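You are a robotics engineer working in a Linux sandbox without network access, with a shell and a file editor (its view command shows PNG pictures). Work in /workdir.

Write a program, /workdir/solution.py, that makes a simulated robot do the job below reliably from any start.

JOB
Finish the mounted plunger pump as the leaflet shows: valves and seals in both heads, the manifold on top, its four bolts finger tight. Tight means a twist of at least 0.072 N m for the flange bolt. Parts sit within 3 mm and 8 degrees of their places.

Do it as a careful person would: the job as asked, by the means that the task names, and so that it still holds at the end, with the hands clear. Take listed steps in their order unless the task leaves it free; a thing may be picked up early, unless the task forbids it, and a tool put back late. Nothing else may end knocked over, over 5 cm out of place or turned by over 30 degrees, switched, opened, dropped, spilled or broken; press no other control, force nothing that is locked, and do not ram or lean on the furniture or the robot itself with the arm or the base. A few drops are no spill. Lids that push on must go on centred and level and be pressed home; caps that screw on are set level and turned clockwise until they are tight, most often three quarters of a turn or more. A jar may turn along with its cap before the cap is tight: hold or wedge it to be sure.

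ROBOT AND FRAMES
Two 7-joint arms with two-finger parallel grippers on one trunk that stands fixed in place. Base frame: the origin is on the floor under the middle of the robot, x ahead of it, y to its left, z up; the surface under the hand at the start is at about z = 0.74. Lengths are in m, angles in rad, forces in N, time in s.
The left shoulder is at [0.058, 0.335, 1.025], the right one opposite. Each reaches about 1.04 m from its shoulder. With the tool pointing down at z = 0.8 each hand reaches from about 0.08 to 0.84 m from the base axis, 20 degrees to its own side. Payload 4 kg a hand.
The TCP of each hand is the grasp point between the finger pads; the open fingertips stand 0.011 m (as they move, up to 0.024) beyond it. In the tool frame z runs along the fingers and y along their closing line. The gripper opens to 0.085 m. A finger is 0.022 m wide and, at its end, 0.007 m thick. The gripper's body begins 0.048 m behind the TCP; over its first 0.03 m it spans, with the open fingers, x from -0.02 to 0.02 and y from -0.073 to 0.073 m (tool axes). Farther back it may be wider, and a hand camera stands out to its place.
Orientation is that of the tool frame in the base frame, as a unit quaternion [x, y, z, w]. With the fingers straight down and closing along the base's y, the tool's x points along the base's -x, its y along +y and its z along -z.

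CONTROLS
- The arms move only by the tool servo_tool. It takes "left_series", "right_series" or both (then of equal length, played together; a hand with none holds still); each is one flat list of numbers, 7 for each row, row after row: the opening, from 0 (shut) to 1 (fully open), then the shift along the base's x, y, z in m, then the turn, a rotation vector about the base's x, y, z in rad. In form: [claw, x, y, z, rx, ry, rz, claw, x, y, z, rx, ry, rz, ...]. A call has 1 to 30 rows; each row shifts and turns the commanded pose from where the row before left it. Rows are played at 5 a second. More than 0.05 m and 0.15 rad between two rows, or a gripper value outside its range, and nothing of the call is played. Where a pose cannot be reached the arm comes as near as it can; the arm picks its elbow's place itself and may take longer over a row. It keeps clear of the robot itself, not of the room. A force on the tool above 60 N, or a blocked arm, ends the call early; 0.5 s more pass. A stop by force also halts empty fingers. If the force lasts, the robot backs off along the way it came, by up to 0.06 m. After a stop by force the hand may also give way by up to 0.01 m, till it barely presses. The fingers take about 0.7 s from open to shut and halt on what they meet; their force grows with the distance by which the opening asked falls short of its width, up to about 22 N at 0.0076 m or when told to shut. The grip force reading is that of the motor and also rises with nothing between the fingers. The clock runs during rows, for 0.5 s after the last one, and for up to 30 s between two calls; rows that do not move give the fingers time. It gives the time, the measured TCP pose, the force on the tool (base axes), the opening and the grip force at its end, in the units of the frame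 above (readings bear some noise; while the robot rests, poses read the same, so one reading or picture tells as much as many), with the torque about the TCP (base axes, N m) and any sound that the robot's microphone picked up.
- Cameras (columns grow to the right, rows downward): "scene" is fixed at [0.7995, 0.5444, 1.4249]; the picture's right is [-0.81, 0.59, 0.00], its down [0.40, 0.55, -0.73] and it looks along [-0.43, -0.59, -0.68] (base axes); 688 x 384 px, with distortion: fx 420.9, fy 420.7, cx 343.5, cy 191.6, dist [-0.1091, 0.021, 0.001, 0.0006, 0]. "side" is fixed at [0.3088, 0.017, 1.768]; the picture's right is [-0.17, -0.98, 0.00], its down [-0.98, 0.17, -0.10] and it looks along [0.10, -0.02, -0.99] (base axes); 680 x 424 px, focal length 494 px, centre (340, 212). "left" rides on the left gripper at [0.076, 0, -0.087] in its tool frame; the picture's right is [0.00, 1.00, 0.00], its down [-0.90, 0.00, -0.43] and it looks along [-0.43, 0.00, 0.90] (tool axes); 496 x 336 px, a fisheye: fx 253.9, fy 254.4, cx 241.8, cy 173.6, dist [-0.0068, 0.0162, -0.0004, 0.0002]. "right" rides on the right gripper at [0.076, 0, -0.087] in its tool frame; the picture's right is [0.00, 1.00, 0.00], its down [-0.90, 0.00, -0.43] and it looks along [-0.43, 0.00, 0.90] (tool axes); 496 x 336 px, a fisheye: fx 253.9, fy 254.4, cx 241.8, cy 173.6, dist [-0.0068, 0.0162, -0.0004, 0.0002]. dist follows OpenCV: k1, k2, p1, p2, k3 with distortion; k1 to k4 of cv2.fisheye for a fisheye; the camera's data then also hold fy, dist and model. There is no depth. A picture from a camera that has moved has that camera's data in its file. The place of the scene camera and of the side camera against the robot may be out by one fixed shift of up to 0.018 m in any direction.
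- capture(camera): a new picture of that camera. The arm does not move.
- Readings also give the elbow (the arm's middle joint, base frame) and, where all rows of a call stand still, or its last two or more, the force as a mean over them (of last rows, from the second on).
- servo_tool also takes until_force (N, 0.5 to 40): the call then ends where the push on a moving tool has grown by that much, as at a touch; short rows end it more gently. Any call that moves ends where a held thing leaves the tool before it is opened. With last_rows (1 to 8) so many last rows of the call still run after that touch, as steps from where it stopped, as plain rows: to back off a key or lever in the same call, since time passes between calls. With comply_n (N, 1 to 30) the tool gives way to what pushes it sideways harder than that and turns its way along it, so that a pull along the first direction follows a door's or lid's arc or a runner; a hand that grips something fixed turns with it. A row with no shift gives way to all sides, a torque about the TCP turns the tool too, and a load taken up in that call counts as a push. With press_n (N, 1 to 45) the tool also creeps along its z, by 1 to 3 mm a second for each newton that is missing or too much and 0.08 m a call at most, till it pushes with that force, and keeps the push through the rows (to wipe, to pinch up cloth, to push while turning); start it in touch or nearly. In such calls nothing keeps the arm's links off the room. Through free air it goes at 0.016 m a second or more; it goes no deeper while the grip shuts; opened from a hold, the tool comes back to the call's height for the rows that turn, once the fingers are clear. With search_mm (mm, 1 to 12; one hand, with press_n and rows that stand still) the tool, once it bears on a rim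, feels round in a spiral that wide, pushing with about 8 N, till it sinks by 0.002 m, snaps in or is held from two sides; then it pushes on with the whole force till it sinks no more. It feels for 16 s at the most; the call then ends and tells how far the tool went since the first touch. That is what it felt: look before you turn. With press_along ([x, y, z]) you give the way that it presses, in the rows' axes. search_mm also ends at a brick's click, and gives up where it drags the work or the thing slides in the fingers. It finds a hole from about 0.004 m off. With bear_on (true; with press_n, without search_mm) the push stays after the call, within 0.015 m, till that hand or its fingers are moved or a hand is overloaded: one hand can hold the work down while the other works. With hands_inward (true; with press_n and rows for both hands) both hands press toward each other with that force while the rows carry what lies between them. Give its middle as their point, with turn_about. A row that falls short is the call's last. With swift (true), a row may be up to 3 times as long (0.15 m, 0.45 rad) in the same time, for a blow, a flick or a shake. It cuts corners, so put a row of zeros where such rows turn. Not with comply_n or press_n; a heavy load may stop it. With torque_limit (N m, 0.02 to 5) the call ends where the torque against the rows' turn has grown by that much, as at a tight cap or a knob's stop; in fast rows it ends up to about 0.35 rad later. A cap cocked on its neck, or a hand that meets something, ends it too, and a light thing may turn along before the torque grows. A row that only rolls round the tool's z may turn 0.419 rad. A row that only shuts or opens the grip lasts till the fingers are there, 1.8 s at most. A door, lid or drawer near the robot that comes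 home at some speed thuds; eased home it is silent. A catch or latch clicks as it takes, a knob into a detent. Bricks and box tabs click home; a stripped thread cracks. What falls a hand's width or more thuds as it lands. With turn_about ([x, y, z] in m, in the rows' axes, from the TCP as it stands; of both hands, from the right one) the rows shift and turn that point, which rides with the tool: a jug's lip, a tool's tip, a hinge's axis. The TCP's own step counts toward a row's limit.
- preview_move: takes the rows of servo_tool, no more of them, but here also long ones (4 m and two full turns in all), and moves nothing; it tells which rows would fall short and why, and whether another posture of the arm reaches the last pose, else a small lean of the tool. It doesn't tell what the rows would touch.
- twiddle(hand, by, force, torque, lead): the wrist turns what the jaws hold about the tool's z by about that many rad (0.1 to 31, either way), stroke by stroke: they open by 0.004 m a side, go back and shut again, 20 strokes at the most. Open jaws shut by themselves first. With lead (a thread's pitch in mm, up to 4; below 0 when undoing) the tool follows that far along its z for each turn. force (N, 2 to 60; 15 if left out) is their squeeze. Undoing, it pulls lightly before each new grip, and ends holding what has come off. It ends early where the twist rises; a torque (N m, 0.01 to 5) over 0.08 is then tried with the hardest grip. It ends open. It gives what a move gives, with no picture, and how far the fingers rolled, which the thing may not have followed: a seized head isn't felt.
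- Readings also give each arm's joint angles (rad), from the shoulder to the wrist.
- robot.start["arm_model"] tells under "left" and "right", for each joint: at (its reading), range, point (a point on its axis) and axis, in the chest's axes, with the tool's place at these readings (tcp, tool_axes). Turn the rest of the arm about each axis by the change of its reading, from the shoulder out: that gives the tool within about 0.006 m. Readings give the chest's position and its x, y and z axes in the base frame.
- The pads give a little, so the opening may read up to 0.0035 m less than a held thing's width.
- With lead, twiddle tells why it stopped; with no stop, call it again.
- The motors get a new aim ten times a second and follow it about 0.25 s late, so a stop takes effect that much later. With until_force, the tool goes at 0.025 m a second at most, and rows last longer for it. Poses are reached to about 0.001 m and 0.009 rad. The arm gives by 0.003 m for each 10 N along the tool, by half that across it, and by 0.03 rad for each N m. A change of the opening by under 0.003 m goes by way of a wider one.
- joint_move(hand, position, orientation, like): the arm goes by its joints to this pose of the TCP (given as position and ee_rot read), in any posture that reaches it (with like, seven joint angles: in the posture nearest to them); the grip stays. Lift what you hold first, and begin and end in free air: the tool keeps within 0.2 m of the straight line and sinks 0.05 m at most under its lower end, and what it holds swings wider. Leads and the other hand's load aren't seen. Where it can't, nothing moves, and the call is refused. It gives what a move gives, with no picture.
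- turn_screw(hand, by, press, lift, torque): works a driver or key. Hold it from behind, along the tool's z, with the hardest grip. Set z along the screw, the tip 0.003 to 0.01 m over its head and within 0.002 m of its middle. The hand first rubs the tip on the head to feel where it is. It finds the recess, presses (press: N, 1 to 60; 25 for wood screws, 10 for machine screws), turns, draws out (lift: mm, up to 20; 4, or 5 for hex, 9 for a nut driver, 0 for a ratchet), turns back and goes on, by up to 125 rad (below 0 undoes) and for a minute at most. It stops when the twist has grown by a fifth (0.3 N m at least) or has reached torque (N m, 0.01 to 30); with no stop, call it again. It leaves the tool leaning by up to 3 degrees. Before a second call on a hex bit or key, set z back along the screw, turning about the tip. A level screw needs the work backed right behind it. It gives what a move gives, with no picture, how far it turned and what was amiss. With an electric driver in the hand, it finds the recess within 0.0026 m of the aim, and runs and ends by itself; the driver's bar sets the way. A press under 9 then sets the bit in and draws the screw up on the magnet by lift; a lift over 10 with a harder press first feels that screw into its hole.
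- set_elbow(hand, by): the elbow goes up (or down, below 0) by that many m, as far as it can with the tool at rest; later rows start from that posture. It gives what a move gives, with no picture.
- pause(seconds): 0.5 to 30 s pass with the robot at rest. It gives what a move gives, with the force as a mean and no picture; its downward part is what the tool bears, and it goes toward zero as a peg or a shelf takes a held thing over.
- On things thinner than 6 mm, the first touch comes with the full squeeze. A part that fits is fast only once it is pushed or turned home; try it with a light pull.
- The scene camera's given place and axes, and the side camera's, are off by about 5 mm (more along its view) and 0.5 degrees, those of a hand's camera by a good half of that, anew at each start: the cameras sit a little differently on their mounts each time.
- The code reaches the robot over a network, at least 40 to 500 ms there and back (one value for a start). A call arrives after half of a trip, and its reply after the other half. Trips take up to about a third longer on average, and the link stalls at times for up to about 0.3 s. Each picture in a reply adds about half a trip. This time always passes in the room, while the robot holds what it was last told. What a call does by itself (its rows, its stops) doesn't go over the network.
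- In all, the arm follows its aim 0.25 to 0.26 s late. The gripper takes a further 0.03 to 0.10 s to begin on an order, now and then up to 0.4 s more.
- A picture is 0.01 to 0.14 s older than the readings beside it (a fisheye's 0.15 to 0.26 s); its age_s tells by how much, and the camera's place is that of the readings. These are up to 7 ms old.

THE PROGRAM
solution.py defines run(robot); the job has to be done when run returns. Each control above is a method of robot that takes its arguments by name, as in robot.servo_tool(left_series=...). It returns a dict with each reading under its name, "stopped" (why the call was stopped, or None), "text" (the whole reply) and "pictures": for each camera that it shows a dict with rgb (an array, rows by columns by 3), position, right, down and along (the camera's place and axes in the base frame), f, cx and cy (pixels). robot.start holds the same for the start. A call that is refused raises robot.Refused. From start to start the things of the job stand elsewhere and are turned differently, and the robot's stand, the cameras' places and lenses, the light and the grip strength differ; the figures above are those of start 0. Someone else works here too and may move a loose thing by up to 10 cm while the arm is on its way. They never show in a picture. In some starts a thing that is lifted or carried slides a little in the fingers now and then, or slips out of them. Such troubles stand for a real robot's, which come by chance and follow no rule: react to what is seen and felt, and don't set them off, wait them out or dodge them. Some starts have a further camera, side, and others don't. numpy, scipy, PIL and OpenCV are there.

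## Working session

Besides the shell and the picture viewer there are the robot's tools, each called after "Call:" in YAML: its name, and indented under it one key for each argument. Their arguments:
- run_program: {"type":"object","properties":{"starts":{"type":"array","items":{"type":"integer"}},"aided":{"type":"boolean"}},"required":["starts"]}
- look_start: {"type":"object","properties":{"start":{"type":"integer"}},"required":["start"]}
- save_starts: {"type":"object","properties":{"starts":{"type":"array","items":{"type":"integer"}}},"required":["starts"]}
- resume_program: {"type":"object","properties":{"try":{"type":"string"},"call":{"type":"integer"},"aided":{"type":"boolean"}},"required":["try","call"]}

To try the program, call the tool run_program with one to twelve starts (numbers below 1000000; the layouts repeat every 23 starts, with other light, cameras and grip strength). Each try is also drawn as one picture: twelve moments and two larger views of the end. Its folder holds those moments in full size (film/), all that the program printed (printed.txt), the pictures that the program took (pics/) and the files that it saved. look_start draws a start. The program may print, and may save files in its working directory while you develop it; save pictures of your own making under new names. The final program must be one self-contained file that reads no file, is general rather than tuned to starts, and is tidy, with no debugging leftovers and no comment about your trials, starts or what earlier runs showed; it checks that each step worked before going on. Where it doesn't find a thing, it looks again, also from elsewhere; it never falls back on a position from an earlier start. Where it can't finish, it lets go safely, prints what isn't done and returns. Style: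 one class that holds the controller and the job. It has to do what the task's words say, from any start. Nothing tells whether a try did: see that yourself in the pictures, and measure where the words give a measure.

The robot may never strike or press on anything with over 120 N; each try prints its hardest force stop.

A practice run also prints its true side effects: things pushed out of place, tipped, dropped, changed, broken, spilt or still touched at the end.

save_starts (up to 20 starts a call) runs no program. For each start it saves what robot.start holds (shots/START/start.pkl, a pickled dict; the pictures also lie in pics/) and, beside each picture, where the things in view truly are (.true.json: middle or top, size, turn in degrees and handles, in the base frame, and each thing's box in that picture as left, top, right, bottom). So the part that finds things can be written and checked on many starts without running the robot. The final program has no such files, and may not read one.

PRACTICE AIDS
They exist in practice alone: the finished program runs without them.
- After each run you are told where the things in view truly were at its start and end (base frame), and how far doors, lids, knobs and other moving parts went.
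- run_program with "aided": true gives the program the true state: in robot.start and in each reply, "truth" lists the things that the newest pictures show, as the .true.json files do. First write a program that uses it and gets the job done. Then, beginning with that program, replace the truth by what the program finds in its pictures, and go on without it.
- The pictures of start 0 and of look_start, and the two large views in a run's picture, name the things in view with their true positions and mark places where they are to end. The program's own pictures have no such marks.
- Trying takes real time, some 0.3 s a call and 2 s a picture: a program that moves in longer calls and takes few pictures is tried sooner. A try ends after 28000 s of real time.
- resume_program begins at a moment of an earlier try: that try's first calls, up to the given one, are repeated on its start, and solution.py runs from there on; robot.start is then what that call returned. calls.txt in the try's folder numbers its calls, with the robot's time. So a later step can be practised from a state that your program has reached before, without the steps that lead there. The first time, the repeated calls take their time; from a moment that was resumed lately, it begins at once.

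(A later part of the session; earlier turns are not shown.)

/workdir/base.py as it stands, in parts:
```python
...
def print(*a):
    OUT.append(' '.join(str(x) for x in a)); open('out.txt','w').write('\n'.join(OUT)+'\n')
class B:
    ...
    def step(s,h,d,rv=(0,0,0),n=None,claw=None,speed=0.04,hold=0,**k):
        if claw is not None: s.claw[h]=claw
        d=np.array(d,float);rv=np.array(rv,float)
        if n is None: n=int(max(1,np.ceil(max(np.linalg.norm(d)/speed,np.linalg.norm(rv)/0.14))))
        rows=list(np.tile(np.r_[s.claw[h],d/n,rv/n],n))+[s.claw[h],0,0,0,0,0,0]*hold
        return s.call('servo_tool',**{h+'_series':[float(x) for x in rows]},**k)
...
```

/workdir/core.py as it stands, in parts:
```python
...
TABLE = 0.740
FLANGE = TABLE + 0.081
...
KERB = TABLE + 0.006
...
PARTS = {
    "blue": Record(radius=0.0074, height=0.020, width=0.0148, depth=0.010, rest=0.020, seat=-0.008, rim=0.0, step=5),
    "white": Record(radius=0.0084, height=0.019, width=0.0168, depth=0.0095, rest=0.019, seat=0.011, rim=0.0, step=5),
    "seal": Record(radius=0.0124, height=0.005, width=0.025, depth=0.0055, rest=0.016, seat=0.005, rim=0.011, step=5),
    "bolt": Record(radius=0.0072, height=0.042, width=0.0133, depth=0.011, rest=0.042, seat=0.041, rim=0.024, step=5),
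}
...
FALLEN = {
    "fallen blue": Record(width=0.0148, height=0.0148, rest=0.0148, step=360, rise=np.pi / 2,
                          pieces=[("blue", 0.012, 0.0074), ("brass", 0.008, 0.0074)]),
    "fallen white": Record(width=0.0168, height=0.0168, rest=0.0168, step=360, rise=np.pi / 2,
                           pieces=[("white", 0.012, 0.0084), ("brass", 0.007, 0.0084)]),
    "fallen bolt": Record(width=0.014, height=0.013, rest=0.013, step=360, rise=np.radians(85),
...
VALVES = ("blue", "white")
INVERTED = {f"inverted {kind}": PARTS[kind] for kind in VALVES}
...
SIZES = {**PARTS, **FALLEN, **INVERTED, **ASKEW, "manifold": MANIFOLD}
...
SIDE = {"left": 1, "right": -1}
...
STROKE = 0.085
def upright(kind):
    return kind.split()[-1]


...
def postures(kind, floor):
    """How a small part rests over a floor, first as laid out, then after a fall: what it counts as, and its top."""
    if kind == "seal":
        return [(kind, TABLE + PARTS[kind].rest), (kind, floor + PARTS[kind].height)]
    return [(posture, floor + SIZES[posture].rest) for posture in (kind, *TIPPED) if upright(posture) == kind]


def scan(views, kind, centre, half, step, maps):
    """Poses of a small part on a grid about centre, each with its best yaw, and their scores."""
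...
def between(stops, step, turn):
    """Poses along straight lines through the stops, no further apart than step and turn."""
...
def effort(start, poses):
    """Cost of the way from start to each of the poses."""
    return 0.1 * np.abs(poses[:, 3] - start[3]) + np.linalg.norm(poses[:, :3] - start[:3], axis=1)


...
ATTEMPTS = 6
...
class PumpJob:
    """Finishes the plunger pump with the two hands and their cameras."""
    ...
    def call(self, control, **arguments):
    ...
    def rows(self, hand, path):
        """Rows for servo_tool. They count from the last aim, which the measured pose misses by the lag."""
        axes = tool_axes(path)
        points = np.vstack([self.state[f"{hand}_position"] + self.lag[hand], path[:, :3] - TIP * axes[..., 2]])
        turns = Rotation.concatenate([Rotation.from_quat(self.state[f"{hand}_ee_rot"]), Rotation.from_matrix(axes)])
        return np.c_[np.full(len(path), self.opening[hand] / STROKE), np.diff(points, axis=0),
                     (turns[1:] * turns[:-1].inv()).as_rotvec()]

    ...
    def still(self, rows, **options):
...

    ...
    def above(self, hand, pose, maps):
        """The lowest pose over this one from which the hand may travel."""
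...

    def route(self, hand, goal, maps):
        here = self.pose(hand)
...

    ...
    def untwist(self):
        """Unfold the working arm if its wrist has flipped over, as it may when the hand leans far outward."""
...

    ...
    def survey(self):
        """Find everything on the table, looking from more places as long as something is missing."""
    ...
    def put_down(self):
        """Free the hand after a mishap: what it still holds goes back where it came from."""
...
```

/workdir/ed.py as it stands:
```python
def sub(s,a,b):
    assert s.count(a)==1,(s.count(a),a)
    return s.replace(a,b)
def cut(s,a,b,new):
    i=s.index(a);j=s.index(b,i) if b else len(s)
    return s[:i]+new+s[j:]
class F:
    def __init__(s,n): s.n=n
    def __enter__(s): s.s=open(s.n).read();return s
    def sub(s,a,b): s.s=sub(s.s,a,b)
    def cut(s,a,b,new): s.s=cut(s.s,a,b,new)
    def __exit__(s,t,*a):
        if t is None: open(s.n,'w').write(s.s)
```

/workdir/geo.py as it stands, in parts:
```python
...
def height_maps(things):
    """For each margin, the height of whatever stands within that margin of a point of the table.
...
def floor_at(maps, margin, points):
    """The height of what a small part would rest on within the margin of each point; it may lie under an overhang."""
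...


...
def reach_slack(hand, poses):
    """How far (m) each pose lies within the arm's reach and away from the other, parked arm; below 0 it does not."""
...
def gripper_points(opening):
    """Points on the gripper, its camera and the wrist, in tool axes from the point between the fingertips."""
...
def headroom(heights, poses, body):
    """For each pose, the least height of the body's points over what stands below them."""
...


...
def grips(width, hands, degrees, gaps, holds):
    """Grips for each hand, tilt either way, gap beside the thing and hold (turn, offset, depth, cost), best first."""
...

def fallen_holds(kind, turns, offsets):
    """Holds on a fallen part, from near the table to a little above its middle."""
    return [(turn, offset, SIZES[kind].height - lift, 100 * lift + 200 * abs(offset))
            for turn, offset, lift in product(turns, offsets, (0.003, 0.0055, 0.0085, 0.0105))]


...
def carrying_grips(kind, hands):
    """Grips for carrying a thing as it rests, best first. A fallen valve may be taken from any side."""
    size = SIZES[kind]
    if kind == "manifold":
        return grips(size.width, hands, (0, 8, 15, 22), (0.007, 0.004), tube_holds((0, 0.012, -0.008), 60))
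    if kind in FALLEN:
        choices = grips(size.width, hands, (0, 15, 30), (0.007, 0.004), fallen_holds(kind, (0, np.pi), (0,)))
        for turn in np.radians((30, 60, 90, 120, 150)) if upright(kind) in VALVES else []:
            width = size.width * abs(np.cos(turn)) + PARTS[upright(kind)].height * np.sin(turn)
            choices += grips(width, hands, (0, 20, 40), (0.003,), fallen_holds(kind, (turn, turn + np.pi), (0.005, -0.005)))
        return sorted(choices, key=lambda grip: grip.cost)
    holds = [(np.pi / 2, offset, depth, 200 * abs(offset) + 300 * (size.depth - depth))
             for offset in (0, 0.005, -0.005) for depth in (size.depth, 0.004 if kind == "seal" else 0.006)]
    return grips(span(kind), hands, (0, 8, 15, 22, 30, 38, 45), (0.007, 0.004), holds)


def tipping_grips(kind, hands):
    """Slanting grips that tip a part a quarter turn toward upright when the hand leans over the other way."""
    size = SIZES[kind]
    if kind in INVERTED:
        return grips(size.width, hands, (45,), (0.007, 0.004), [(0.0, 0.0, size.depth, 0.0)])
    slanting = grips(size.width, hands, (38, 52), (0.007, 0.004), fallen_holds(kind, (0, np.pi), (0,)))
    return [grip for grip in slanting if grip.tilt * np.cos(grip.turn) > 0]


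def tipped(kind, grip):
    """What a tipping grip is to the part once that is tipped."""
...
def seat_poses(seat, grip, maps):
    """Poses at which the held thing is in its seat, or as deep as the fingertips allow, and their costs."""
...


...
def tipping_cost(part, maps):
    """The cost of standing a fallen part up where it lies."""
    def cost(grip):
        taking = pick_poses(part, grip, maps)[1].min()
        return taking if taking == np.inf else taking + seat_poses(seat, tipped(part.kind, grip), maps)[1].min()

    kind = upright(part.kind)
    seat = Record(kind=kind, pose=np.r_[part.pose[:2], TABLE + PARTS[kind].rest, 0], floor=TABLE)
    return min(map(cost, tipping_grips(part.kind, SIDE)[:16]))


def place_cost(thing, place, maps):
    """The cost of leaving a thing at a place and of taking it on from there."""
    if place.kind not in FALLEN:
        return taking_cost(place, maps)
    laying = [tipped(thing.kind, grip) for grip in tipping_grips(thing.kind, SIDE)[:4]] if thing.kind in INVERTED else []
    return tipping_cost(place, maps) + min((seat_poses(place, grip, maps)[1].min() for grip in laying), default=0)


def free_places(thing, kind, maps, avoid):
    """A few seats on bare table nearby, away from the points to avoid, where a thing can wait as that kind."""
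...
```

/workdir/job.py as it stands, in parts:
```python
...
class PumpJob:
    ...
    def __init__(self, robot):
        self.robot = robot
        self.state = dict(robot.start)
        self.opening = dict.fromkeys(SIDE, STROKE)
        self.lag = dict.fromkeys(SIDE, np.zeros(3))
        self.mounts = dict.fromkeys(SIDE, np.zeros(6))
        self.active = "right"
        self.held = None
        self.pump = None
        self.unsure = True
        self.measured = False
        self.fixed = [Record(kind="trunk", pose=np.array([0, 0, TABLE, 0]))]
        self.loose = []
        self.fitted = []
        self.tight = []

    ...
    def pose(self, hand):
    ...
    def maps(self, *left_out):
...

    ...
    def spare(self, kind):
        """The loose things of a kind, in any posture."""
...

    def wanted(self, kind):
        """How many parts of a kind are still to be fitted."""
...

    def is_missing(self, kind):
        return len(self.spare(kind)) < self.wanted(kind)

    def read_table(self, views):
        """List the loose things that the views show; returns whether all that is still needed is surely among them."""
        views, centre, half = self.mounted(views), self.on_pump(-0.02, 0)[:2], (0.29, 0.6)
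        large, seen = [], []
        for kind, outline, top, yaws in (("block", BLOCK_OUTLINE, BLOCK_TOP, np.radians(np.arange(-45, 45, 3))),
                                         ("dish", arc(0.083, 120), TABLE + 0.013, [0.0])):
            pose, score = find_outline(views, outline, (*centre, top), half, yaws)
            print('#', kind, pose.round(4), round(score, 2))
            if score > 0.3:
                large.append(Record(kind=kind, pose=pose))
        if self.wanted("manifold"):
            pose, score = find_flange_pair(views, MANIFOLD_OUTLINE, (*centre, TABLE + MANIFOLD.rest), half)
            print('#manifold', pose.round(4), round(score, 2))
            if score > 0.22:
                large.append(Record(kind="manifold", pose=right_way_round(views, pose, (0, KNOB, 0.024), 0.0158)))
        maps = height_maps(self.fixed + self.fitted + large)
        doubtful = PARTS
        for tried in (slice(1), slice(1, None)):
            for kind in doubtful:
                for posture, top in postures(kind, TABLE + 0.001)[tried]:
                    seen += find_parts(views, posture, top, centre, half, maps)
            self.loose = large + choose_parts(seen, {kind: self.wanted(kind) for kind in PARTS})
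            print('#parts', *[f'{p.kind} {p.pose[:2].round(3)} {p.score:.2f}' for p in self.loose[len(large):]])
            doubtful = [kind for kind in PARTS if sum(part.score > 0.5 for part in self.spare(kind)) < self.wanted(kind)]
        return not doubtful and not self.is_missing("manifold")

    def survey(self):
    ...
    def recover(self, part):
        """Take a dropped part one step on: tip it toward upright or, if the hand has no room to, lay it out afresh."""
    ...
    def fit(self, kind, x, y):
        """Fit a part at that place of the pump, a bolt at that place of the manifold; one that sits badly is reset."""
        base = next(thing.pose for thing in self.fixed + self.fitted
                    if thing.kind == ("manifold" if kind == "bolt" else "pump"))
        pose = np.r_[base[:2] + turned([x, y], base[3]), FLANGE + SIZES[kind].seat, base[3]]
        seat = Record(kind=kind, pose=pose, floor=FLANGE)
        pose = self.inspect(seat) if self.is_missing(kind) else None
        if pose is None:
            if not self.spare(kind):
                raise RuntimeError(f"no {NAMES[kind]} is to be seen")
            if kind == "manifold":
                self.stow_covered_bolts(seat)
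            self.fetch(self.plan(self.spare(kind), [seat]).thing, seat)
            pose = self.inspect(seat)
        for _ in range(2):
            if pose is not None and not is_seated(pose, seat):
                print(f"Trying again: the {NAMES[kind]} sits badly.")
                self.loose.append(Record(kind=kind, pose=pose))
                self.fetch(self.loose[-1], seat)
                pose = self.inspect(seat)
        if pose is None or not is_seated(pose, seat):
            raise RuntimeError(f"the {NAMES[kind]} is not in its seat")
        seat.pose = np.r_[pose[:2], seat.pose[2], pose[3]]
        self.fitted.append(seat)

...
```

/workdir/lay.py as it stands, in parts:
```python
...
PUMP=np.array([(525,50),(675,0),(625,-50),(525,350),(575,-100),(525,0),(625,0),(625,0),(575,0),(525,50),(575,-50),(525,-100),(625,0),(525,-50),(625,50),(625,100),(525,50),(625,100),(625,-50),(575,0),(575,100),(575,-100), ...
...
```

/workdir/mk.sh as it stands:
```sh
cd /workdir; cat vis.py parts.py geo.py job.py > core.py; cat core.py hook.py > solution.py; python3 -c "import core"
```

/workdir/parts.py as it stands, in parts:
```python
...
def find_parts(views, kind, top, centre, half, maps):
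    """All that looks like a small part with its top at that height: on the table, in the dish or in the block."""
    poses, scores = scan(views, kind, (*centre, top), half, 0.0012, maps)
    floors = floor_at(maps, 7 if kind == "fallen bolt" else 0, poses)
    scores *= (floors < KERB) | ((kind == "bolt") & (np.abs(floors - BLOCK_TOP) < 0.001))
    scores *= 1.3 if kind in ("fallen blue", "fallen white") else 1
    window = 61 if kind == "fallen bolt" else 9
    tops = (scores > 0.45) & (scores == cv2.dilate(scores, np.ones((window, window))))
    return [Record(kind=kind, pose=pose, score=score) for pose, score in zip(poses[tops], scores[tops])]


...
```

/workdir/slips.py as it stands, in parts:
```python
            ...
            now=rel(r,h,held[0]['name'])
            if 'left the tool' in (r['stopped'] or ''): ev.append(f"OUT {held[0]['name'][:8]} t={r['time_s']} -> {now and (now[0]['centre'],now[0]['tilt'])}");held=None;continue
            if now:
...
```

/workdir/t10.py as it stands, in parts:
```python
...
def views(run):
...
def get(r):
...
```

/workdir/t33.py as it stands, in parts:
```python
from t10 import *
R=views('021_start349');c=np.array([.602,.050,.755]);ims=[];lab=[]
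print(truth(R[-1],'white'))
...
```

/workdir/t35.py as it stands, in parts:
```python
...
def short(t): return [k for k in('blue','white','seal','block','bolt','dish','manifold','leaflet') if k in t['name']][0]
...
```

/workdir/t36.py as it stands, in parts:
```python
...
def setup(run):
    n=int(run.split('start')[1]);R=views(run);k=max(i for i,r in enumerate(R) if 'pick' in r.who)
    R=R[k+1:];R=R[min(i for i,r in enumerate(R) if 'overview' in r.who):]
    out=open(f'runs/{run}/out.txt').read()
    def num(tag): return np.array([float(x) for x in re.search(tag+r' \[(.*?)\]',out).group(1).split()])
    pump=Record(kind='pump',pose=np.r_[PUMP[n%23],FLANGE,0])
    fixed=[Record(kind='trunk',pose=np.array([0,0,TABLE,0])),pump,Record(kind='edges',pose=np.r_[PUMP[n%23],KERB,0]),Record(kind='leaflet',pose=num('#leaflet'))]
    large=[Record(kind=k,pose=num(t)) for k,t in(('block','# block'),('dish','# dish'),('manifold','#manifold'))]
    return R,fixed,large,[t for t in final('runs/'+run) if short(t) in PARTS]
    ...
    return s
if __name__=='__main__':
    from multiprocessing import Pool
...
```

```bash
cd /workdir; cat > t39.py <<'E'
from t38 import *
R,fixed,large,T=setup('022_start381')
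th=Record(kind='inverted white',pose=np.r_[fixed[1].pose[:2]+(.033,.203),.759,0]);maps=height_maps(fixed+large)
H={'left':np.array([.35,.45,.98,.9,0]),'right':np.array([.5,-.1,.81,-2.3,0])}
P=free_places(th,'fallen white',maps,())
print([(p.pose.round(2),round(p.cost,2)) for p in P[:3]])
pl=Record(kind='fallen white',pose=np.array([.4,.42,.7568,0]),floor=TABLE)
for yaw in range(0,360,45):
  pl.pose[3]=np.radians(yaw);o=[]
  for g in tipping_grips(th.kind,SIDE)[:4]:
    tg=tipped(th.kind,g);ps,c=seat_poses(pl,tg,maps);o.append((round(float(reach_slack(g.hand,ps).max()),3),round(float(headroom(maps[0],ps,gripper_points(.0228)).max()),4),c.min().round(1)))
  print(yaw,o,tipping_cost(pl,maps))
E
python t39.py | sed 's/np.float64//g' | cut -c1-700
```

```text
[(array([0.35, 0.42, 0.76, 4.71]), (-0.45)), (array([0.59, 0.21, 0.76, 3.93]), (-0.41)), (array([0.62, 0.33, 0.76, 1.57]), (-0.4))]
0 [(0.047, -0.0061, (inf)), (-0.021, 0.001, (inf)), (-0.234, -0.0061, (inf)), (-0.234, 0.001, (inf))] inf
45 [(0.053, -0.0126, (inf)), (0.027, 0.001, (0.0)), (-0.336, -0.0126, (inf)), (-0.336, 0.001, (inf))] inf
90 [(0.087, -0.0126, (inf)), (0.076, 0.001, (0.0)), (-0.385, -0.0126, (inf)), (-0.385, 0.001, (inf))] 0.0
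135 [(0.057, -0.0126, (inf)), (0.057, 0.001, (0.0)), (-0.316, -0.0126, (inf)), (-0.316, 0.001, (inf))] 3.0
180 [(-0.111, -0.8069, (inf)), (-0.111, -0.8069, (inf)), (-0.15, -0.8069, (inf)), (-0.15, -0.8069, (inf))] 0.0
225 [(-0.061, -0.0061, (inf)), (-0.061, 0.001, (inf)), (-0.15, -0.0061, (inf)), (-0.15, 0.001, (inf))] 0.0
270 [(0.113, -0.0101, (inf)), (0.043, 0.001, (0.0)), (-0.15, -0.0101, (inf)), (-0.15, 0.001, (inf))] 0.0
315 [(0.073, -0.0101, (inf)), (-0.01, 0.001, (inf)), (-0.15, -0.0101, (inf)), (-0.15, 0.001, (inf))] 0.0
```

```bash
cd /workdir; cat > e7.py <<'E'
from ed import F
with F('geo.py') as f:
    f.sub('''    size = SIZES[kind]
    if kind in INVERTED:
        return grips(size.width, hands, (45,), (0.007, 0.004), [(0.0, 0.0, size.depth, 0.0)])
    slanting = grips(size.width, hands, (38, 52), (0.007, 0.004), fallen_holds(kind, (0, np.pi), (0,)))
    return [grip for grip in slanting if grip.tilt * np.cos(grip.turn) > 0]
''','''    holds = fallen_holds(kind, (0, np.pi), (0,)) if kind in FALLEN else [(0.0, 0.0, SIZES[kind].depth, 0.0)]
    slanting = grips(SIZES[kind].width, hands, (38, 52), (0.007, 0.004), holds)
    return [grip for grip in slanting if kind in INVERTED or grip.tilt * np.cos(grip.turn) > 0]
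''')
    f.sub('''    laying = [tipped(thing.kind, grip) for grip in tipping_grips(thing.kind, SIDE)[:4]] if thing.kind in INVERTED else []
    return tipping_cost(place, maps) + min((seat_poses(place, grip, maps)[1].min() for grip in laying), default=0)
''','''    laying = tipping_grips(thing.kind, SIDE) if thing.kind in INVERTED else []
    return tipping_cost(place, maps) + min((seat_poses(place, tipped(thing.kind, grip), maps)[1].min()
                                            for grip in laying if grip.tilt * (abs(grip.tilt) - np.pi / 4) < 0), default=0)
''')
    f.sub('''for grip in laying if grip.tilt * (abs(grip.tilt) - np.pi / 4) < 0), default=0)''','''for grip in laying), default=0)''')
    f.sub('''    holds = fallen_holds(kind, (0, np.pi), (0,)) if kind in FALLEN else [(0.0, 0.0, SIZES[kind].depth, 0.0)]
    slanting = grips(SIZES[kind].width, hands, (38, 52), (0.007, 0.004), holds)
    return [grip for grip in slanting if kind in INVERTED or grip.tilt * np.cos(grip.turn) > 0]
''','''    holds = fallen_holds(kind, (0, np.pi), (0,)) if kind in FALLEN else [(0.0, 0.0, SIZES[kind].depth, 0.0)]
    slanting = grips(SIZES[kind].width, hands, (45,), (0.007, 0.004), holds)
    for grip in slanting:
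        grip.tilt -= np.radians(7)
    return [grip for grip in slanting if kind in INVERTED or grip.tilt * np.cos(grip.turn) > 0]
''')
    f.sub('''when the hand leans over the other way."""''','''when the hand leans over the other way.

    The hand leans less toward its camera's side, where the camera would meet the table.
    """''')
    f.sub('tipping_grips(part.kind, SIDE)[:16]','tipping_grips(part.kind, SIDE)[:8]')
E
python e7.py; sh mk.sh; time python t38.py blue,white,inverted
```

```text
380 inverted blue [-91  96] 0: FAIL the fallen blue suction valve cannot be reached 59s in4.58 fa0.63 fa0.63 fa0.63 fa0.63 fa0.63
381 inverted white [ 33 203] 0: FAIL the fallen white delivery valve cannot be reached 51s in4.13 fa0.39 fa0.39 fa0.39 fa0.39 fa0.39
384 inverted white [-213  241] 0: FAIL the fallen white delivery valve cannot be reached 85s in4.04 fa1.94 fa1.94 fa1.94 fa1.94 fa1.94
387 inverted white [-42 190] 0: ok 56s in1.14 in4.04 fa0.39 fa0.39 fa0.39 fa0.39 fa12.86
388 inverted blue [-211  248] 0: ok 19s in4.06 fa5.06 bl0.08
real	2m17.883s
user	4m12.548s
sys	0m16.895s
```

```bash
cd /workdir; cat > e7.py <<'E'
from ed import F
with F('geo.py') as f:
    f.sub('def fallen_holds(kind, turns, offsets):','def fallen_holds(kind, turns, offsets, lifts=(0.003, 0.0055, 0.0085, 0.0105)):')
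    f.sub('''    """Holds on a fallen part, from near the table to a little above its middle."""''','''    """Holds on a fallen part, with the fingertips at these lifts over the table."""''')
    f.sub('product(turns, offsets, (0.003, 0.0055, 0.0085, 0.0105))','product(turns, offsets, lifts)')
    f.sub('''    holds = fallen_holds(kind, (0, np.pi), (0,)) if kind in FALLEN else [(0.0, 0.0, SIZES[kind].depth, 0.0)]
''','''    holds = (fallen_holds(kind, (0, np.pi), (0,), (0.0085, 0.0105)) if kind in FALLEN
             else [(0.0, 0.0, SIZES[kind].depth, 0.0)])
''')
E
python e7.py; sh mk.sh; time python t38.py blue,white,inverted
```

```text
380 inverted blue [-91  96] 0: ok 12s in4.03 fa5.06 bl0.9
381 inverted white [ 33 203] 0: ok 21s in4.07 fa5.06 wh0.48
384 inverted white [-213  241] 0: ok 11s in4.05 fa4.86 wh0.08
387 inverted white [-42 190] 0: ok 17s in1.14 in4.01 fa5.06 wh0.53
388 inverted blue [-211  248] 0: ok 10s in4.07 fa5.06 bl0.08
real	0m40.084s
user	1m6.444s
sys	0m5.695s
```

```bash
cd /workdir; cat > t40.py <<'E'
from t36 import *
def weak(a):
    run,kinds=a
    if run.startswith('022'): R,fixed,large,T=setup(run)
    else:
        n=int(run.split('start')[1]);R=views(run);out=open(f'runs/{run}/out.txt').read()
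        t0=[float(l[1:8]) for l in out.split('\n') if 'left the tool' in l][0];R=[r for r in R if r.t>t0][:26]
        def num(tag): return np.array([float(x) for x in re.search(tag+r' \[(.*?)\]',out).group(1).split()])
        fixed=[Record(kind='trunk',pose=np.array([0,0,TABLE,0])),Record(kind='pump',pose=np.r_[PUMP[n%23],FLANGE,0]),Record(kind='edges',pose=np.r_[PUMP[n%23],KERB,0]),Record(kind='leaflet',pose=num('#leaflet'))]
        large=[Record(kind=k,pose=num(t)) for k,t in(('block','# block'),('dish','# dish'),('manifold','#manifold'))]
        T=[t for t in R[5].e['reply']['truth'] if short(t) in PARTS]
    Vs=[get(r) for r in R];maps=height_maps(fixed+large);P=fixed[1].pose;s=run+'\n'
    for k in kinds:
        for kind,top in postures(k,TABLE+.001):
            poses,scores=scan(Vs,kind,(*(P[:2]-(.02,0)),top),(.29,.6),.0012,maps)
            scores*=(floor_at(maps,0,poses)<KERB)*(1.3 if kind in FALLEN else 1)
            tops=(scores>.2)&(scores==cv2.dilate(scores,np.ones((21,21))));o=[]
            for p,sc in sorted(zip(poses[tops],scores[tops]),key=lambda x:-x[1])[:7]:
                t=min(T,key=lambda t:np.linalg.norm(p[:2]-t['centre'][:2]));d=np.linalg.norm(p[:2]-t['centre'][:2])
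                o.append(f"{sc:.2f}{short(t)[:2] if d<.015 else str(np.rint((p[:2]-P[:2])*1000).astype(int)).replace(' ',',')}")
            s+=f'  {kind}: '+' '.join(o)+'\n'
    return s
if __name__=='__main__':
    from multiprocessing import Pool
    cv2.setNumThreads(1)
    for s in Pool(2).imap(weak,[('022_start390',['blue']),('022_start389',['blue','white']),('021_start349',['white']),('019_start299',['blue']),('022_start383',['seal','white'])]): print(s,end='',flush=True)
E
time python t40.py
```

```text
022_start390
  blue: 0.38bl
  inverted blue: 0.22[-99,-84]
  fallen blue: 0.72bl 0.37bl
022_start389
  blue: 0.38bl 0.22bl
  inverted blue: 0.21[-97,-84]
  fallen blue: 0.70bl 0.42bl
  white: 0.67wh 0.54wh 0.26[,137,-586] 0.21[-236,,176]
  inverted white: 0.20[-96,-84]
  fallen white: 0.59wh 0.34wh 0.32bl
021_start349
  white: 0.91wh 0.50wh 0.33[,138,-583]
  inverted white: 0.21[-96,-83] 0.21wh
  fallen white: 0.75wh 0.23whmultiprocessing.pool.RemoteTraceback: 
"""
Traceback (most recent call last):
  File "/workdir/t40.py", line 7, in weak
    t0=[float(l[1:8]) for l in out.split('\n') if 'left the tool' in l][0];R=[r for r in R if r.t>t0][:26]
       ~~~~~~~~~~~~~~~~~~~~~~~~~~~~~~~~~~~~~~~~~~~~~~~~~~~~~~~~~~~~~~~~^^^
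IndexError: list index out of range
"""

The above exception was the direct cause of the following exception:

Traceback (most recent call last):
  File "/workdir/t40.py", line 26, in <module>
    for s in Pool(2).imap(weak,[('022_start390',['blue']),('022_start389',['blue','white']),('021_start349',['white']),('019_start299',['blue']),('022_start383',['seal','white'])]): print(s,end='',flush=True)
             ~~~~~~~~~~~~^^^^^^^^^^^^^^^^^^^^^^^^^^^^^^^^^^^^^^^^^^^^^^^^^^^^^^^^^^^^^^^^^^^^^^^^^^^^^^^^^^^^^^^^^^^^^^^^^^^^^^^^^^^^^^^^^^^^^^^^^^^^^^^^^^^^^^^^^^^^^^^^^^^^^^^^^^^
IndexError: list index out of range

real	0m44.290s
user	1m25.039s
sys	0m2.145s
```

```bash
cd /workdir; cat > e7.py <<'E'
from ed import F
with F('parts.py') as f:
    f.sub('tops = (scores > 0.45) &','tops = (scores > (0.35 if upright(kind) in VALVES else 0.45)) &')
with F('geo.py') as f:
    f.sub('''        choices = grips(size.width, hands, (0, 15, 30), (0.007, 0.004), fallen_holds(kind, (0, np.pi), (0,)))
        for turn in np.radians((30, 60, 90, 120, 150)) if upright(kind) in VALVES else []:
            width = size.width * abs(np.cos(turn)) + PARTS[upright(kind)].height * np.sin(turn)
            choices += grips(width, hands, (0, 20, 40), (0.003,), fallen_holds(kind, (turn, turn + np.pi), (0.005, -0.005)))
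''','''        choices = grips(size.width, hands, (0, 15, 30), (0.007, 0.004), fallen_holds(kind, (0, np.pi), (0,)))
        for turn in np.radians(np.arange(0, 180, 30)) if upright(kind) in VALVES else []:
            width = size.width * abs(np.cos(turn)) + PARTS[upright(kind)].height * np.sin(turn)
            holds = fallen_holds(kind, (turn, turn + np.pi), (0.004, -0.004, 0.008, -0.008), (0.003, 0.006, 0.009))
            choices += grips(width, hands, (0, 20, 40), (0.003,), holds)
''')
with F('job.py') as f:
    f.sub('''        doubtful = PARTS
''','''        self.doubtful = list(PARTS)
''')
    f.sub('for kind in doubtful:','for kind in self.doubtful:')
    f.sub('''            doubtful = [kind for kind in PARTS if sum(part.score > 0.5 for part in self.spare(kind)) < self.wanted(kind)]
        return not doubtful and not self.is_missing("manifold")
''','''            self.doubtful = [kind for kind in PARTS
                             if sum(part.score > 0.5 for part in self.spare(kind)) < self.wanted(kind)]
        if self.wanted("manifold") and not self.spare("manifold"):
            self.doubtful.append("manifold")
        return not self.doubtful
''')
    f.sub('''    def is_missing(self, kind):
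        return len(self.spare(kind)) < self.wanted(kind)

''','')
    f.sub('if self.is_missing(kind) else None','if kind in self.doubtful else None')
    f.sub('''        self.loose = []
        self.fitted''','''        self.loose = []
        self.doubtful = []
        self.fitted''')
E
python e7.py; sh mk.sh; cat > t41.py <<'E'
from t38 import *
def case(a):
    run,kind,x,y,yaw=a
    R,fixed,large,T=setup('022_start'+run)
    return recover(int(run),fixed,large,Record(kind=kind,pose=np.r_[fixed[1].pose[:2]+(x/1000,y/1000),TABLE+SIZES[kind].rest,np.radians(yaw)]))
if __name__=='__main__':
    from multiprocessing import Pool
    cv2.setNumThreads(1)
    for s in Pool(2).imap(case,[('383','fallen white',137,0,30),('388','blue',-9,148,0),('389','fallen white',27,150,210),('389','fallen white',27,150,150),('389','fallen blue',-137,32,90),('390','fallen blue',-75,-90,0),('384','fallen blue',-100,52,0),('384','fallen blue',56,30,90),('384','fallen white',0,152,0),('384','askew seal',-20,268,0)]): print(s,flush=True)
E
time python t41.py
```

```text
383 fallen white [137   0] 30: FAIL the fallen white delivery valve cannot be reached 70s #room inf inf [] False
388 blue [ -9 148] 0: FAIL the blue suction valve cannot be reached 9s #room inf inf [] False
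389 fallen white [ 27 150] 210: ok 39s #room 11.0 5.5 [] True fa5.51 #slid fa0.79 fa5.06 wh1.43
389 fallen white [ 27 150] 150: ok 38s #room 11.0 6.0 [] True fa6.01 #slid fa0.57 fa5.08 wh1.43
389 fallen blue [-137   32] 90: ok 62s fa4.97 fa5.1 bl0.08
390 fallen blue [-75 -90] 0: FAIL the fallen blue suction valve cannot be reached 67s #room inf inf [] False
384 fallen blue [-100   52] 0: ok 31s #room 20.3 9.3 [] True fa9.32 #slid fa0.46 fa5.06 bl0.08
384 fallen blue [56 30] 90: ok 57s fa6.41 fa5.11 bl0.08
384 fallen white [  0 152] 0: FAIL the fallen white delivery valve cannot be reached 61s #room inf inf [] False
384 askew seal [-20 268] 0: ok 5s as0.55 se0.08
real	3m45.506s
user	7m4.792s
sys	0m11.602s
```

```bash
cd /workdir; cat > drop2.py <<'E'

_lower=PumpJob.lower
def _dropping(self,seat):
    if not hasattr(self,'rng'):
        self.rng=np.random.default_rng(int(abs(self.state['left_position'][0])*1e5));self.dropped=set()
    if self.pump.pose[0]<.66 and seat.floor==FLANGE and seat.kind in DROP and len(self.fitted) not in self.dropped and len(self.fitted) in WHICH:
        self.dropped.add(len(self.fitted))
        grip,maps=self.held.grip,self.maps()
        poses,costs=seat_poses(seat,grip,maps);goal=poses[np.argmin(np.minimum(costs,20)+effort(self.pose(grip.hand),poses)+100*(reach_slack(grip.hand,poses)<0))]
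        stops=self.route(grip.hand,self.above(grip.hand,goal,maps),maps)
        path=np.vstack(between([self.pose(grip.hand),*np.repeat(stops,3,axis=0)],.04,.135))[:30]
        k=self.rng.integers(3,max(len(path)-2,4));rows=self.rows(grip.hand,path[:k+4]);rows[k:,0]=(SIZES[seat.kind].width+.004)/STROKE
        self.call("servo_tool",**{grip.hand+"_series":rows.ravel().tolist()});self.opening[grip.hand]=.034;self.still(5)
        print('#drop',seat.kind,k,len(path),(self.pose(grip.hand)-np.r_[self.pump.pose[:2],TABLE,0,0]).round(3))
        raise RuntimeError('injected drop')
    return _lower(self,seat)
PumpJob.lower=_dropping
_persist=PumpJob.persist
def _few(self,step,*a):
    global ATTEMPTS
    n=len(self.fitted)
    if n>max(WHICH): raise RuntimeError('end of test')
    for _ in range(3):
        try:
            if self.unsure:
                self.put_down();self.untwist();self.survey();self.unsure=False
            return step(*a)
        except RuntimeError as trouble:
            print(f"Trouble: {trouble}.");self.unsure=True
    raise RuntimeError('too many')
PumpJob.persist=_few
E
(cat core.py; echo "DROP=VALVES;WHICH=(0,1,2,3)"; cat drop2.py hook.py) > solution.py
```

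```text
(no output)
```

Call:
run_program:
  starts: [391,393,394,395,396,397,399,401]
  aided: true

```text
start 391: the program ran to its end; ended at 807 s after 352 calls; force stops 0; side effects: none; picture: runs/023_start391/film.png
truly, at the start (base frame, m): blue suction valve middle [0.552, 0.252, 0.75], turned 137.0 degrees; white delivery valve middle [0.609, 0.136, 0.75], turned -58.0 degrees; black port seal middle [0.47, 0.291, 0.753], turned -95.0 degrees; blue suction valve middle [0.306, 0.046, 0.75], turned -126.0 degrees; white delivery valve middle [0.354, 0.091, 0.75], turned 103.0 degrees; black port seal middle [0.474, 0.336, 0.753], turned -95.0 degrees; delivery manifold middle [0.335, -0.17, 0.764], turned -95.0 degrees; flange bolt middle [0.527, -0.222, 0.761], turned 31.0 degrees; flange bolt middle [0.634, -0.094, 0.761], turned 6.0 degrees; flange bolt middle [0.655, -0.04, 0.761], turned 166.0 degrees; flange bolt middle [0.49, -0.155, 0.761], turned -121.0 degrees; red valve dish middle [0.433, 0.317, 0.746], turned -95.0 degrees; drilled bolt block middle [0.455, -0.25, 0.754], turned -90.0 degrees
truly, at the end (base frame, m): blue suction valve middle [0.525, 0.171, 0.803], turned 147.0 degrees; white delivery valve middle [0.525, 0.171, 0.822], turned 75.0 degrees; black port seal middle [0.47, 0.291, 0.753], turned -95.0 degrees; blue suction valve middle [0.525, -0.071, 0.803], turned -139.0 degrees; white delivery valve middle [0.525, -0.071, 0.822], turned 103.0 degrees; black port seal middle [0.474, 0.336, 0.753], turned -95.0 degrees; delivery manifold middle [0.335, -0.17, 0.764], turned -95.0 degrees; flange bolt middle [0.527, -0.222, 0.761], turned 31.0 degrees; flange bolt middle [0.634, -0.094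, 0.761], turned 6.0 degrees; flange bolt middle [0.655, -0.04, 0.761], turned 166.0 degrees; flange bolt middle [0.49, -0.155, 0.761], turned -121.0 degrees; red valve dish middle [0.433, 0.317, 0.746], turned -95.0 degrees; drilled bolt block middle [0.455, -0.25, 0.754], turned -90.0 degrees
[  802.3] Not finished (end of test). Still to fit: port seal, port seal, manifold, flange bolt, flange bolt, flange bolt, flange bolt. Bolts not tight: 4.

start 393: the program ran to its end; ended at 562 s after 228 calls; force stops 0; side effects: none; picture: runs/023_start393/film.png
truly, at the start (base frame, m): blue suction valve middle [0.628, 0.112, 0.75], turned -169.0 degrees; white delivery valve middle [0.508, 0.217, 0.75], turned -25.0 degrees; black port seal middle [0.672, 0.246, 0.753], turned -101.0 degrees; blue suction valve middle [0.525, 0.015, 0.75], turned 45.0 degrees; white delivery valve middle [0.551, 0.083, 0.75], turned -24.0 degrees; black port seal middle [0.68, 0.291, 0.753], turned -101.0 degrees; delivery manifold middle [0.408, -0.111, 0.764], turned 80.0 degrees; flange bolt middle [0.724, -0.328, 0.761], turned 110.0 degrees; flange bolt middle [0.593, -0.234, 0.761], turned 152.0 degrees; flange bolt middle [0.627, -0.234, 0.761], turned -97.0 degrees; flange bolt middle [0.411, -0.321, 0.761], turned 61.0 degrees; drilled bolt block middle [0.555, -0.35, 0.754], turned -90.0 degrees
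truly, at the end (base frame, m): blue suction valve middle [0.628, 0.112, 0.75], turned -169.0 degrees; white delivery valve middle [0.508, 0.217, 0.75], turned -25.0 degrees; black port seal middle [0.672, 0.246, 0.753], turned -101.0 degrees; blue suction valve middle [0.624, -0.168, 0.824], turned -8.0 degrees; white delivery valve middle [0.551, 0.083, 0.75], turned -24.0 degrees; black port seal middle [0.68, 0.291, 0.753], turned -101.0 degrees; delivery manifold middle [0.408, -0.111, 0.764], turned 80.0 degrees; flange bolt middle [0.724, -0.328, 0.761], turned 110.0 degrees; flange bolt middle [0.593, -0.234, 0.761], turned 152.0 degrees; flange bolt middle [0.627, -0.234, 0.761], turned -97.0 degrees; flange bolt middle [0.411, -0.321, 0.761], turned 61.0 degrees; drilled bolt block middle [0.555, -0.35, 0.754], turned -90.0 degrees; red valve dish middle [0.637, 0.276, 0.746], turned -101.0 degrees
[  553.7] Not finished (too many). Still to fit: blue suction valve, blue suction valve, white delivery valve, white delivery valve, port seal, port seal, manifold, flange bolt, flange bolt, flange bolt, flange bolt. Bolts not tight: 4.

start 394: the program ran to its end; ended at 694 s after 271 calls; force stops 0; side effects: none; picture: runs/023_start394/film.png
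truly, at the start (base frame, m): blue suction valve middle [0.273, 0.634, 0.75], turned -33.0 degrees; white delivery valve middle [0.266, 0.559, 0.75], turned -122.0 degrees; black port seal middle [0.486, 0.632, 0.753], turned -87.0 degrees; blue suction valve middle [0.519, 0.525, 0.75], turned 0.0 degrees; white delivery valve middle [0.616, 0.597, 0.75], turned 105.0 degrees; black port seal middle [0.484, 0.678, 0.753], turned -87.0 degrees; delivery manifold middle [0.343, 0.33, 0.764], turned -103.0 degrees; flange bolt middle [0.371, 0.019, 0.761], turned -166.0 degrees; flange bolt middle [0.602, 0.041, 0.761], turned -55.0 degrees; flange bolt middle [0.566, 0.136, 0.761], turned 158.0 degrees; flange bolt middle [0.467, 0.215, 0.761], turned 124.0 degrees; drilled bolt block middle [0.455, 0.05, 0.754], turned -90.0 degrees; red valve dish middle [0.446, 0.653, 0.746], turned -87.0 degrees
truly, at the end (base frame, m): white delivery valve middle [0.266, 0.559, 0.75], turned -122.0 degrees; black port seal middle [0.486, 0.632, 0.753], turned -87.0 degrees; blue suction valve middle [0.552, 0.451, 0.75], turned -25.0 degrees; white delivery valve middle [0.616, 0.597, 0.75], turned 105.0 degrees; black port seal middle [0.484, 0.678, 0.753], turned -87.0 degrees; delivery manifold middle [0.343, 0.33, 0.764], turned -103.0 degrees; flange bolt middle [0.371, 0.019, 0.761], turned -166.0 degrees; flange bolt middle [0.602, 0.041, 0.761], turned -55.0 degrees; flange bolt middle [0.566, 0.136, 0.761], turned 158.0 degrees; flange bolt middle [0.467, 0.215, 0.761], turned 124.0 degrees; red valve dish middle [0.446, 0.653, 0.746], turned -87.0 degrees
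[  690.0] Not finished (too many). Still to fit: blue suction valve, white delivery valve, white delivery valve, port seal, port seal, manifold, flange bolt, flange bolt, flange bolt, flange bolt. Bolts not tight: 4.

start 395: the program ran to its end; ended at 891 s after 353 calls; force stops 0; side effects: suction on the floor; picture: runs/023_start395/film.png
truly, at the start (base frame, m): blue suction valve middle [0.448, 0.048, 0.75], turned 103.0 degrees; white delivery valve middle [0.476, -0.012, 0.75], turned 33.0 degrees; black port seal middle [0.463, 0.178, 0.753], turned -104.0 degrees; blue suction valve middle [0.54, 0.063, 0.75], turned 115.0 degrees; white delivery valve middle [0.492, 0.046, 0.75], turned -138.0 degrees; black port seal middle [0.474, 0.222, 0.753], turned -104.0 degrees; delivery manifold middle [0.366, -0.093, 0.764], turned -92.0 degrees; flange bolt middle [0.434, -0.26, 0.761], turned -22.0 degrees; flange bolt middle [0.669, -0.239, 0.761], turned 27.0 degrees; flange bolt middle [0.438, -0.125, 0.761], turned 51.0 degrees; flange bolt middle [0.633, -0.256, 0.761], turned -70.0 degrees; red valve dish middle [0.43, 0.21, 0.746], turned -104.0 degrees; drilled bolt block middle [0.505, -0.4, 0.754], turned -90.0 degrees; pump leaflet middle [0.786, 0.034, 0.873], turned -85.0 degrees
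truly, at the end (base frame, m): blue suction valve middle [0.222, 0.152, 0.008], turned -43.0 degrees; white delivery valve middle [0.476, -0.012, 0.75], turned 33.0 degrees; black port seal middle [0.463, 0.178, 0.753], turned -104.0 degrees; blue suction valve middle [0.575, -0.221, 0.803], turned 103.0 degrees; white delivery valve middle [0.492, 0.046, 0.75], turned -138.0 degrees; black port seal middle [0.474, 0.222, 0.753], turned -104.0 degrees; delivery manifold middle [0.365, -0.093, 0.764], turned -92.0 degrees; flange bolt middle [0.434, -0.26, 0.761], turned -22.0 degrees; flange bolt middle [0.669, -0.239, 0.761], turned 27.0 degrees; flange bolt middle [0.438, -0.125, 0.761], turned 51.0 degrees; flange bolt middle [0.633, -0.256, 0.761], turned -70.0 degrees; drilled bolt block middle [0.505, -0.4, 0.754], turned -90.0 degrees; red valve dish middle [0.43, 0.21, 0.746], turned -104.0 degrees
[  885.6] Not finished (too many). Still to fit: blue suction valve, white delivery valve, white delivery valve, port seal, port seal, manifold, flange bolt, flange bolt, flange bolt, flange bolt. Bolts not tight: 4.

start 396: the program ran to its end; ended at 796 s after 287 calls; force stops 0; side effects: none; picture: runs/023_start396/film.png
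truly, at the start (base frame, m): blue suction valve middle [0.408, 0.131, 0.75], turned -76.0 degrees; white delivery valve middle [0.547, 0.23, 0.75], turned -83.0 degrees; black port seal middle [0.485, 0.267, 0.753], turned -90.0 degrees; blue suction valve middle [0.415, 0.165, 0.75], turned 96.0 degrees; white delivery valve middle [0.514, 0.172, 0.75], turned 115.0 degrees; black port seal middle [0.485, 0.313, 0.753], turned -90.0 degrees; delivery manifold middle [0.299, 0.066, 0.764], turned -88.0 degrees; flange bolt middle [0.337, -0.194, 0.761], turned -11.0 degrees; flange bolt middle [0.445, -0.154, 0.761], turned 57.0 degrees; flange bolt middle [0.574, -0.197, 0.761], turned -133.0 degrees; flange bolt middle [0.308, -0.423, 0.761], turned -63.0 degrees; red valve dish middle [0.445, 0.29, 0.746], turned -90.0 degrees; drilled bolt block middle [0.455, -0.3, 0.754], turned -90.0 degrees; pump leaflet middle [0.75, 0.118, 0.873], turned -110.0 degrees
truly, at the end (base frame, m): blue suction valve middle [0.341, 0.313, 0.748], turned -154.0 degrees; white delivery valve middle [0.547, 0.23, 0.75], turned -83.0 degrees; black port seal middle [0.485, 0.267, 0.753], turned -90.0 degrees; blue suction valve middle [0.525, -0.121, 0.803], turned 106.0 degrees; white delivery valve middle [0.514, 0.172, 0.75], turned 115.0 degrees; black port seal middle [0.485, 0.313, 0.753], turned -90.0 degrees; delivery manifold middle [0.299, 0.066, 0.764], turned -88.0 degrees; flange bolt middle [0.337, -0.194, 0.761], turned -11.0 degrees; flange bolt middle [0.445, -0.154, 0.761], turned 57.0 degrees; flange bolt middle [0.574, -0.197, 0.761], turned -133.0 degrees; flange bolt middle [0.308, -0.423, 0.761], turned -63.0 degrees; drilled bolt block middle [0.455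, -0.3, 0.754], turned -90.0 degrees; red valve dish middle [0.445, 0.29, 0.746], turned -90.0 degrees
[  792.6] Not finished (too many). Still to fit: blue suction valve, white delivery valve, white delivery valve, port seal, port seal, manifold, flange bolt, flange bolt, flange bolt, flange bolt. Bolts not tight: 4.

start 397: the program ran to its end; ended at 918 s after 399 calls; force stops 0; side effects: none; picture: runs/023_start397/film.png
truly, at the start (base frame, m): blue suction valve middle [0.353, 0.007, 0.75], turned -153.0 degrees; white delivery valve middle [0.371, 0.277, 0.75], turned 138.0 degrees; black port seal middle [0.58, 0.246, 0.753], turned -99.0 degrees; blue suction valve middle [0.539, 0.149, 0.75], turned -162.0 degrees; white delivery valve middle [0.591, 0.436, 0.75], turned -74.0 degrees; black port seal middle [0.587, 0.292, 0.753], turned -99.0 degrees; delivery manifold middle [0.417, -0.017, 0.764], turned -90.0 degrees; flange bolt middle [0.481, -0.131, 0.761], turned 0.0 degrees; flange bolt middle [0.613, -0.238, 0.761], turned -127.0 degrees; flange bolt middle [0.488, -0.033, 0.761], turned -49.0 degrees; flange bolt middle [0.524, -0.173, 0.761], turned 52.0 degrees; drilled bolt block middle [0.579, -0.297, 0.754], turned -74.0 degrees; red valve dish middle [0.544, 0.275, 0.746], turned -99.0 degrees
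truly, at the end (base frame, m): blue suction valve middle [0.625, 0.121, 0.803], turned -175.0 degrees; white delivery valve middle [0.625, -0.121, 0.822], turned 139.0 degrees; black port seal middle [0.58, 0.246, 0.753], turned -99.0 degrees; blue suction valve middle [0.625, -0.121, 0.803], turned -165.0 degrees; white delivery valve middle [0.625, 0.121, 0.822], turned -84.0 degrees; black port seal middle [0.587, 0.292, 0.753], turned -99.0 degrees; delivery manifold middle [0.417, -0.017, 0.764], turned -90.0 degrees; flange bolt middle [0.488, -0.135, 0.745], turned -26.0 degrees; flange bolt middle [0.613, -0.238, 0.761], turned -127.0 degrees; flange bolt middle [0.488, -0.033, 0.761], turned -49.0 degrees; flange bolt middle [0.524, -0.173, 0.761], turned 52.0 degrees; drilled bolt block middle [0.579, -0.297, 0.754], turned -74.0 degrees; red valve dish middle [0.544, 0.275, 0.746], turned -99.0 degrees
[  912.4] Not finished (end of test). Still to fit: port seal, port seal, manifold, flange bolt, flange bolt, flange bolt, flange bolt. Bolts not tight: 4.

start 399: the program ran to its end; ended at 1231 s after 486 calls; force stops 0; side effects: none; picture: runs/023_start399/film.png
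truly, at the start (base frame, m): blue suction valve middle [0.609, 0.42, 0.75], turned 60.0 degrees; white delivery valve middle [0.506, 0.215, 0.753], turned 166.0 degrees; black port seal middle [0.541, 0.262, 0.753], turned -87.0 degrees; blue suction valve middle [0.632, 0.196, 0.75], turned 59.0 degrees; white delivery valve middle [0.434, 0.132, 0.75], turned 55.0 degrees; black port seal middle [0.539, 0.308, 0.753], turned -87.0 degrees; delivery manifold middle [0.349, -0.048, 0.764], turned 87.0 degrees; flange bolt middle [0.581, -0.244, 0.761], turned -68.0 degrees; flange bolt middle [0.546, -0.155, 0.761], turned 13.0 degrees; flange bolt middle [0.627, -0.087, 0.761], turned 120.0 degrees; flange bolt middle [0.701, -0.311, 0.761], turned 4.0 degrees; red valve dish middle [0.5, 0.283, 0.746], turned -87.0 degrees; drilled bolt block middle [0.505, -0.3, 0.754], turned -90.0 degrees; pump leaflet middle [0.797, 0.095, 0.873], turned -89.0 degrees
truly, at the end (base frame, m): blue suction valve middle [0.575, 0.121, 0.803], turned 21.0 degrees; white delivery valve middle [0.575, -0.121, 0.822], turned 165.0 degrees; black port seal middle [0.539, 0.26, 0.753], turned -87.0 degrees; blue suction valve middle [0.575, -0.121, 0.803], turned 59.0 degrees; white delivery valve middle [0.523, -0.022, 0.838], turned 61.0 degrees; black port seal middle [0.538, 0.307, 0.753], turned -88.0 degrees; delivery manifold middle [0.349, -0.048, 0.764], turned 87.0 degrees; flange bolt middle [0.581, -0.244, 0.761], turned -68.0 degrees; flange bolt middle [0.546, -0.155, 0.761], turned 13.0 degrees; flange bolt middle [0.627, -0.087, 0.761], turned 120.0 degrees; flange bolt middle [0.701, -0.311, 0.761], turned 4.0 degrees; drilled bolt block middle [0.505, -0.3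, 0.754], turned -90.0 degrees; red valve dish middle [0.499, 0.283, 0.746], turned -88.0 degrees
[ 1225.6] Not finished (too many). Still to fit: white delivery valve, port seal, port seal, manifold, flange bolt, flange bolt, flange bolt, flange bolt. Bolts not tight: 4.

start 401: the program ran to its end; ended at 923 s after 295 calls; force stops 0; side effects: none; picture: runs/023_start401/film.png
truly, at the start (base frame, m): blue suction valve middle [0.319, 0.158, 0.75], turned -133.0 degrees; white delivery valve middle [0.325, 0.011, 0.75], turned -147.0 degrees; black port seal middle [0.55, 0.229, 0.753], turned -68.0 degrees; blue suction valve middle [0.506, 0.201, 0.754], turned -32.0 degrees; white delivery valve middle [0.673, 0.111, 0.75], turned -60.0 degrees; black port seal middle [0.533, 0.272, 0.753], turned -68.0 degrees; delivery manifold middle [0.423, -0.092, 0.764], turned -99.0 degrees; flange bolt middle [0.39, -0.341, 0.761], turned -118.0 degrees; flange bolt middle [0.322, -0.236, 0.761], turned -110.0 degrees; flange bolt middle [0.566, -0.264, 0.761], turned 19.0 degrees; flange bolt middle [0.43, -0.322, 0.761], turned -164.0 degrees; red valve dish middle [0.505, 0.236, 0.746], turned -68.0 degrees; drilled bolt block middle [0.505, -0.35, 0.754], turned -90.0 degrees
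truly, at the end (base frame, m): blue suction valve middle [0.733, 0.028, 0.748], turned 168.0 degrees; white delivery valve middle [0.325, 0.011, 0.75], turned -147.0 degrees; black port seal middle [0.55, 0.229, 0.753], turned -68.0 degrees; blue suction valve middle [0.575, -0.171, 0.803], turned 25.0 degrees; white delivery valve middle [0.673, 0.111, 0.75], turned -60.0 degrees; black port seal middle [0.533, 0.272, 0.753], turned -68.0 degrees; delivery manifold middle [0.423, -0.092, 0.764], turned -99.0 degrees; flange bolt middle [0.39, -0.341, 0.761], turned -118.0 degrees; flange bolt middle [0.322, -0.236, 0.761], turned -110.0 degrees; flange bolt middle [0.566, -0.264, 0.761], turned 19.0 degrees; flange bolt middle [0.43, -0.322, 0.761], turned -164.0 degrees; drilled bolt block middle [0.505, -0.35, 0.754], turned -90.0 degrees; red valve dish middle [0.505, 0.236, 0.746], turned -68.0 degrees
[  918.0] Not finished (too many). Still to fit: blue suction valve, white delivery valve, white delivery valve, port seal, port seal, manifold, flange bolt, flange bolt, flange bolt, flange bolt. Bolts not tight: 4.
```

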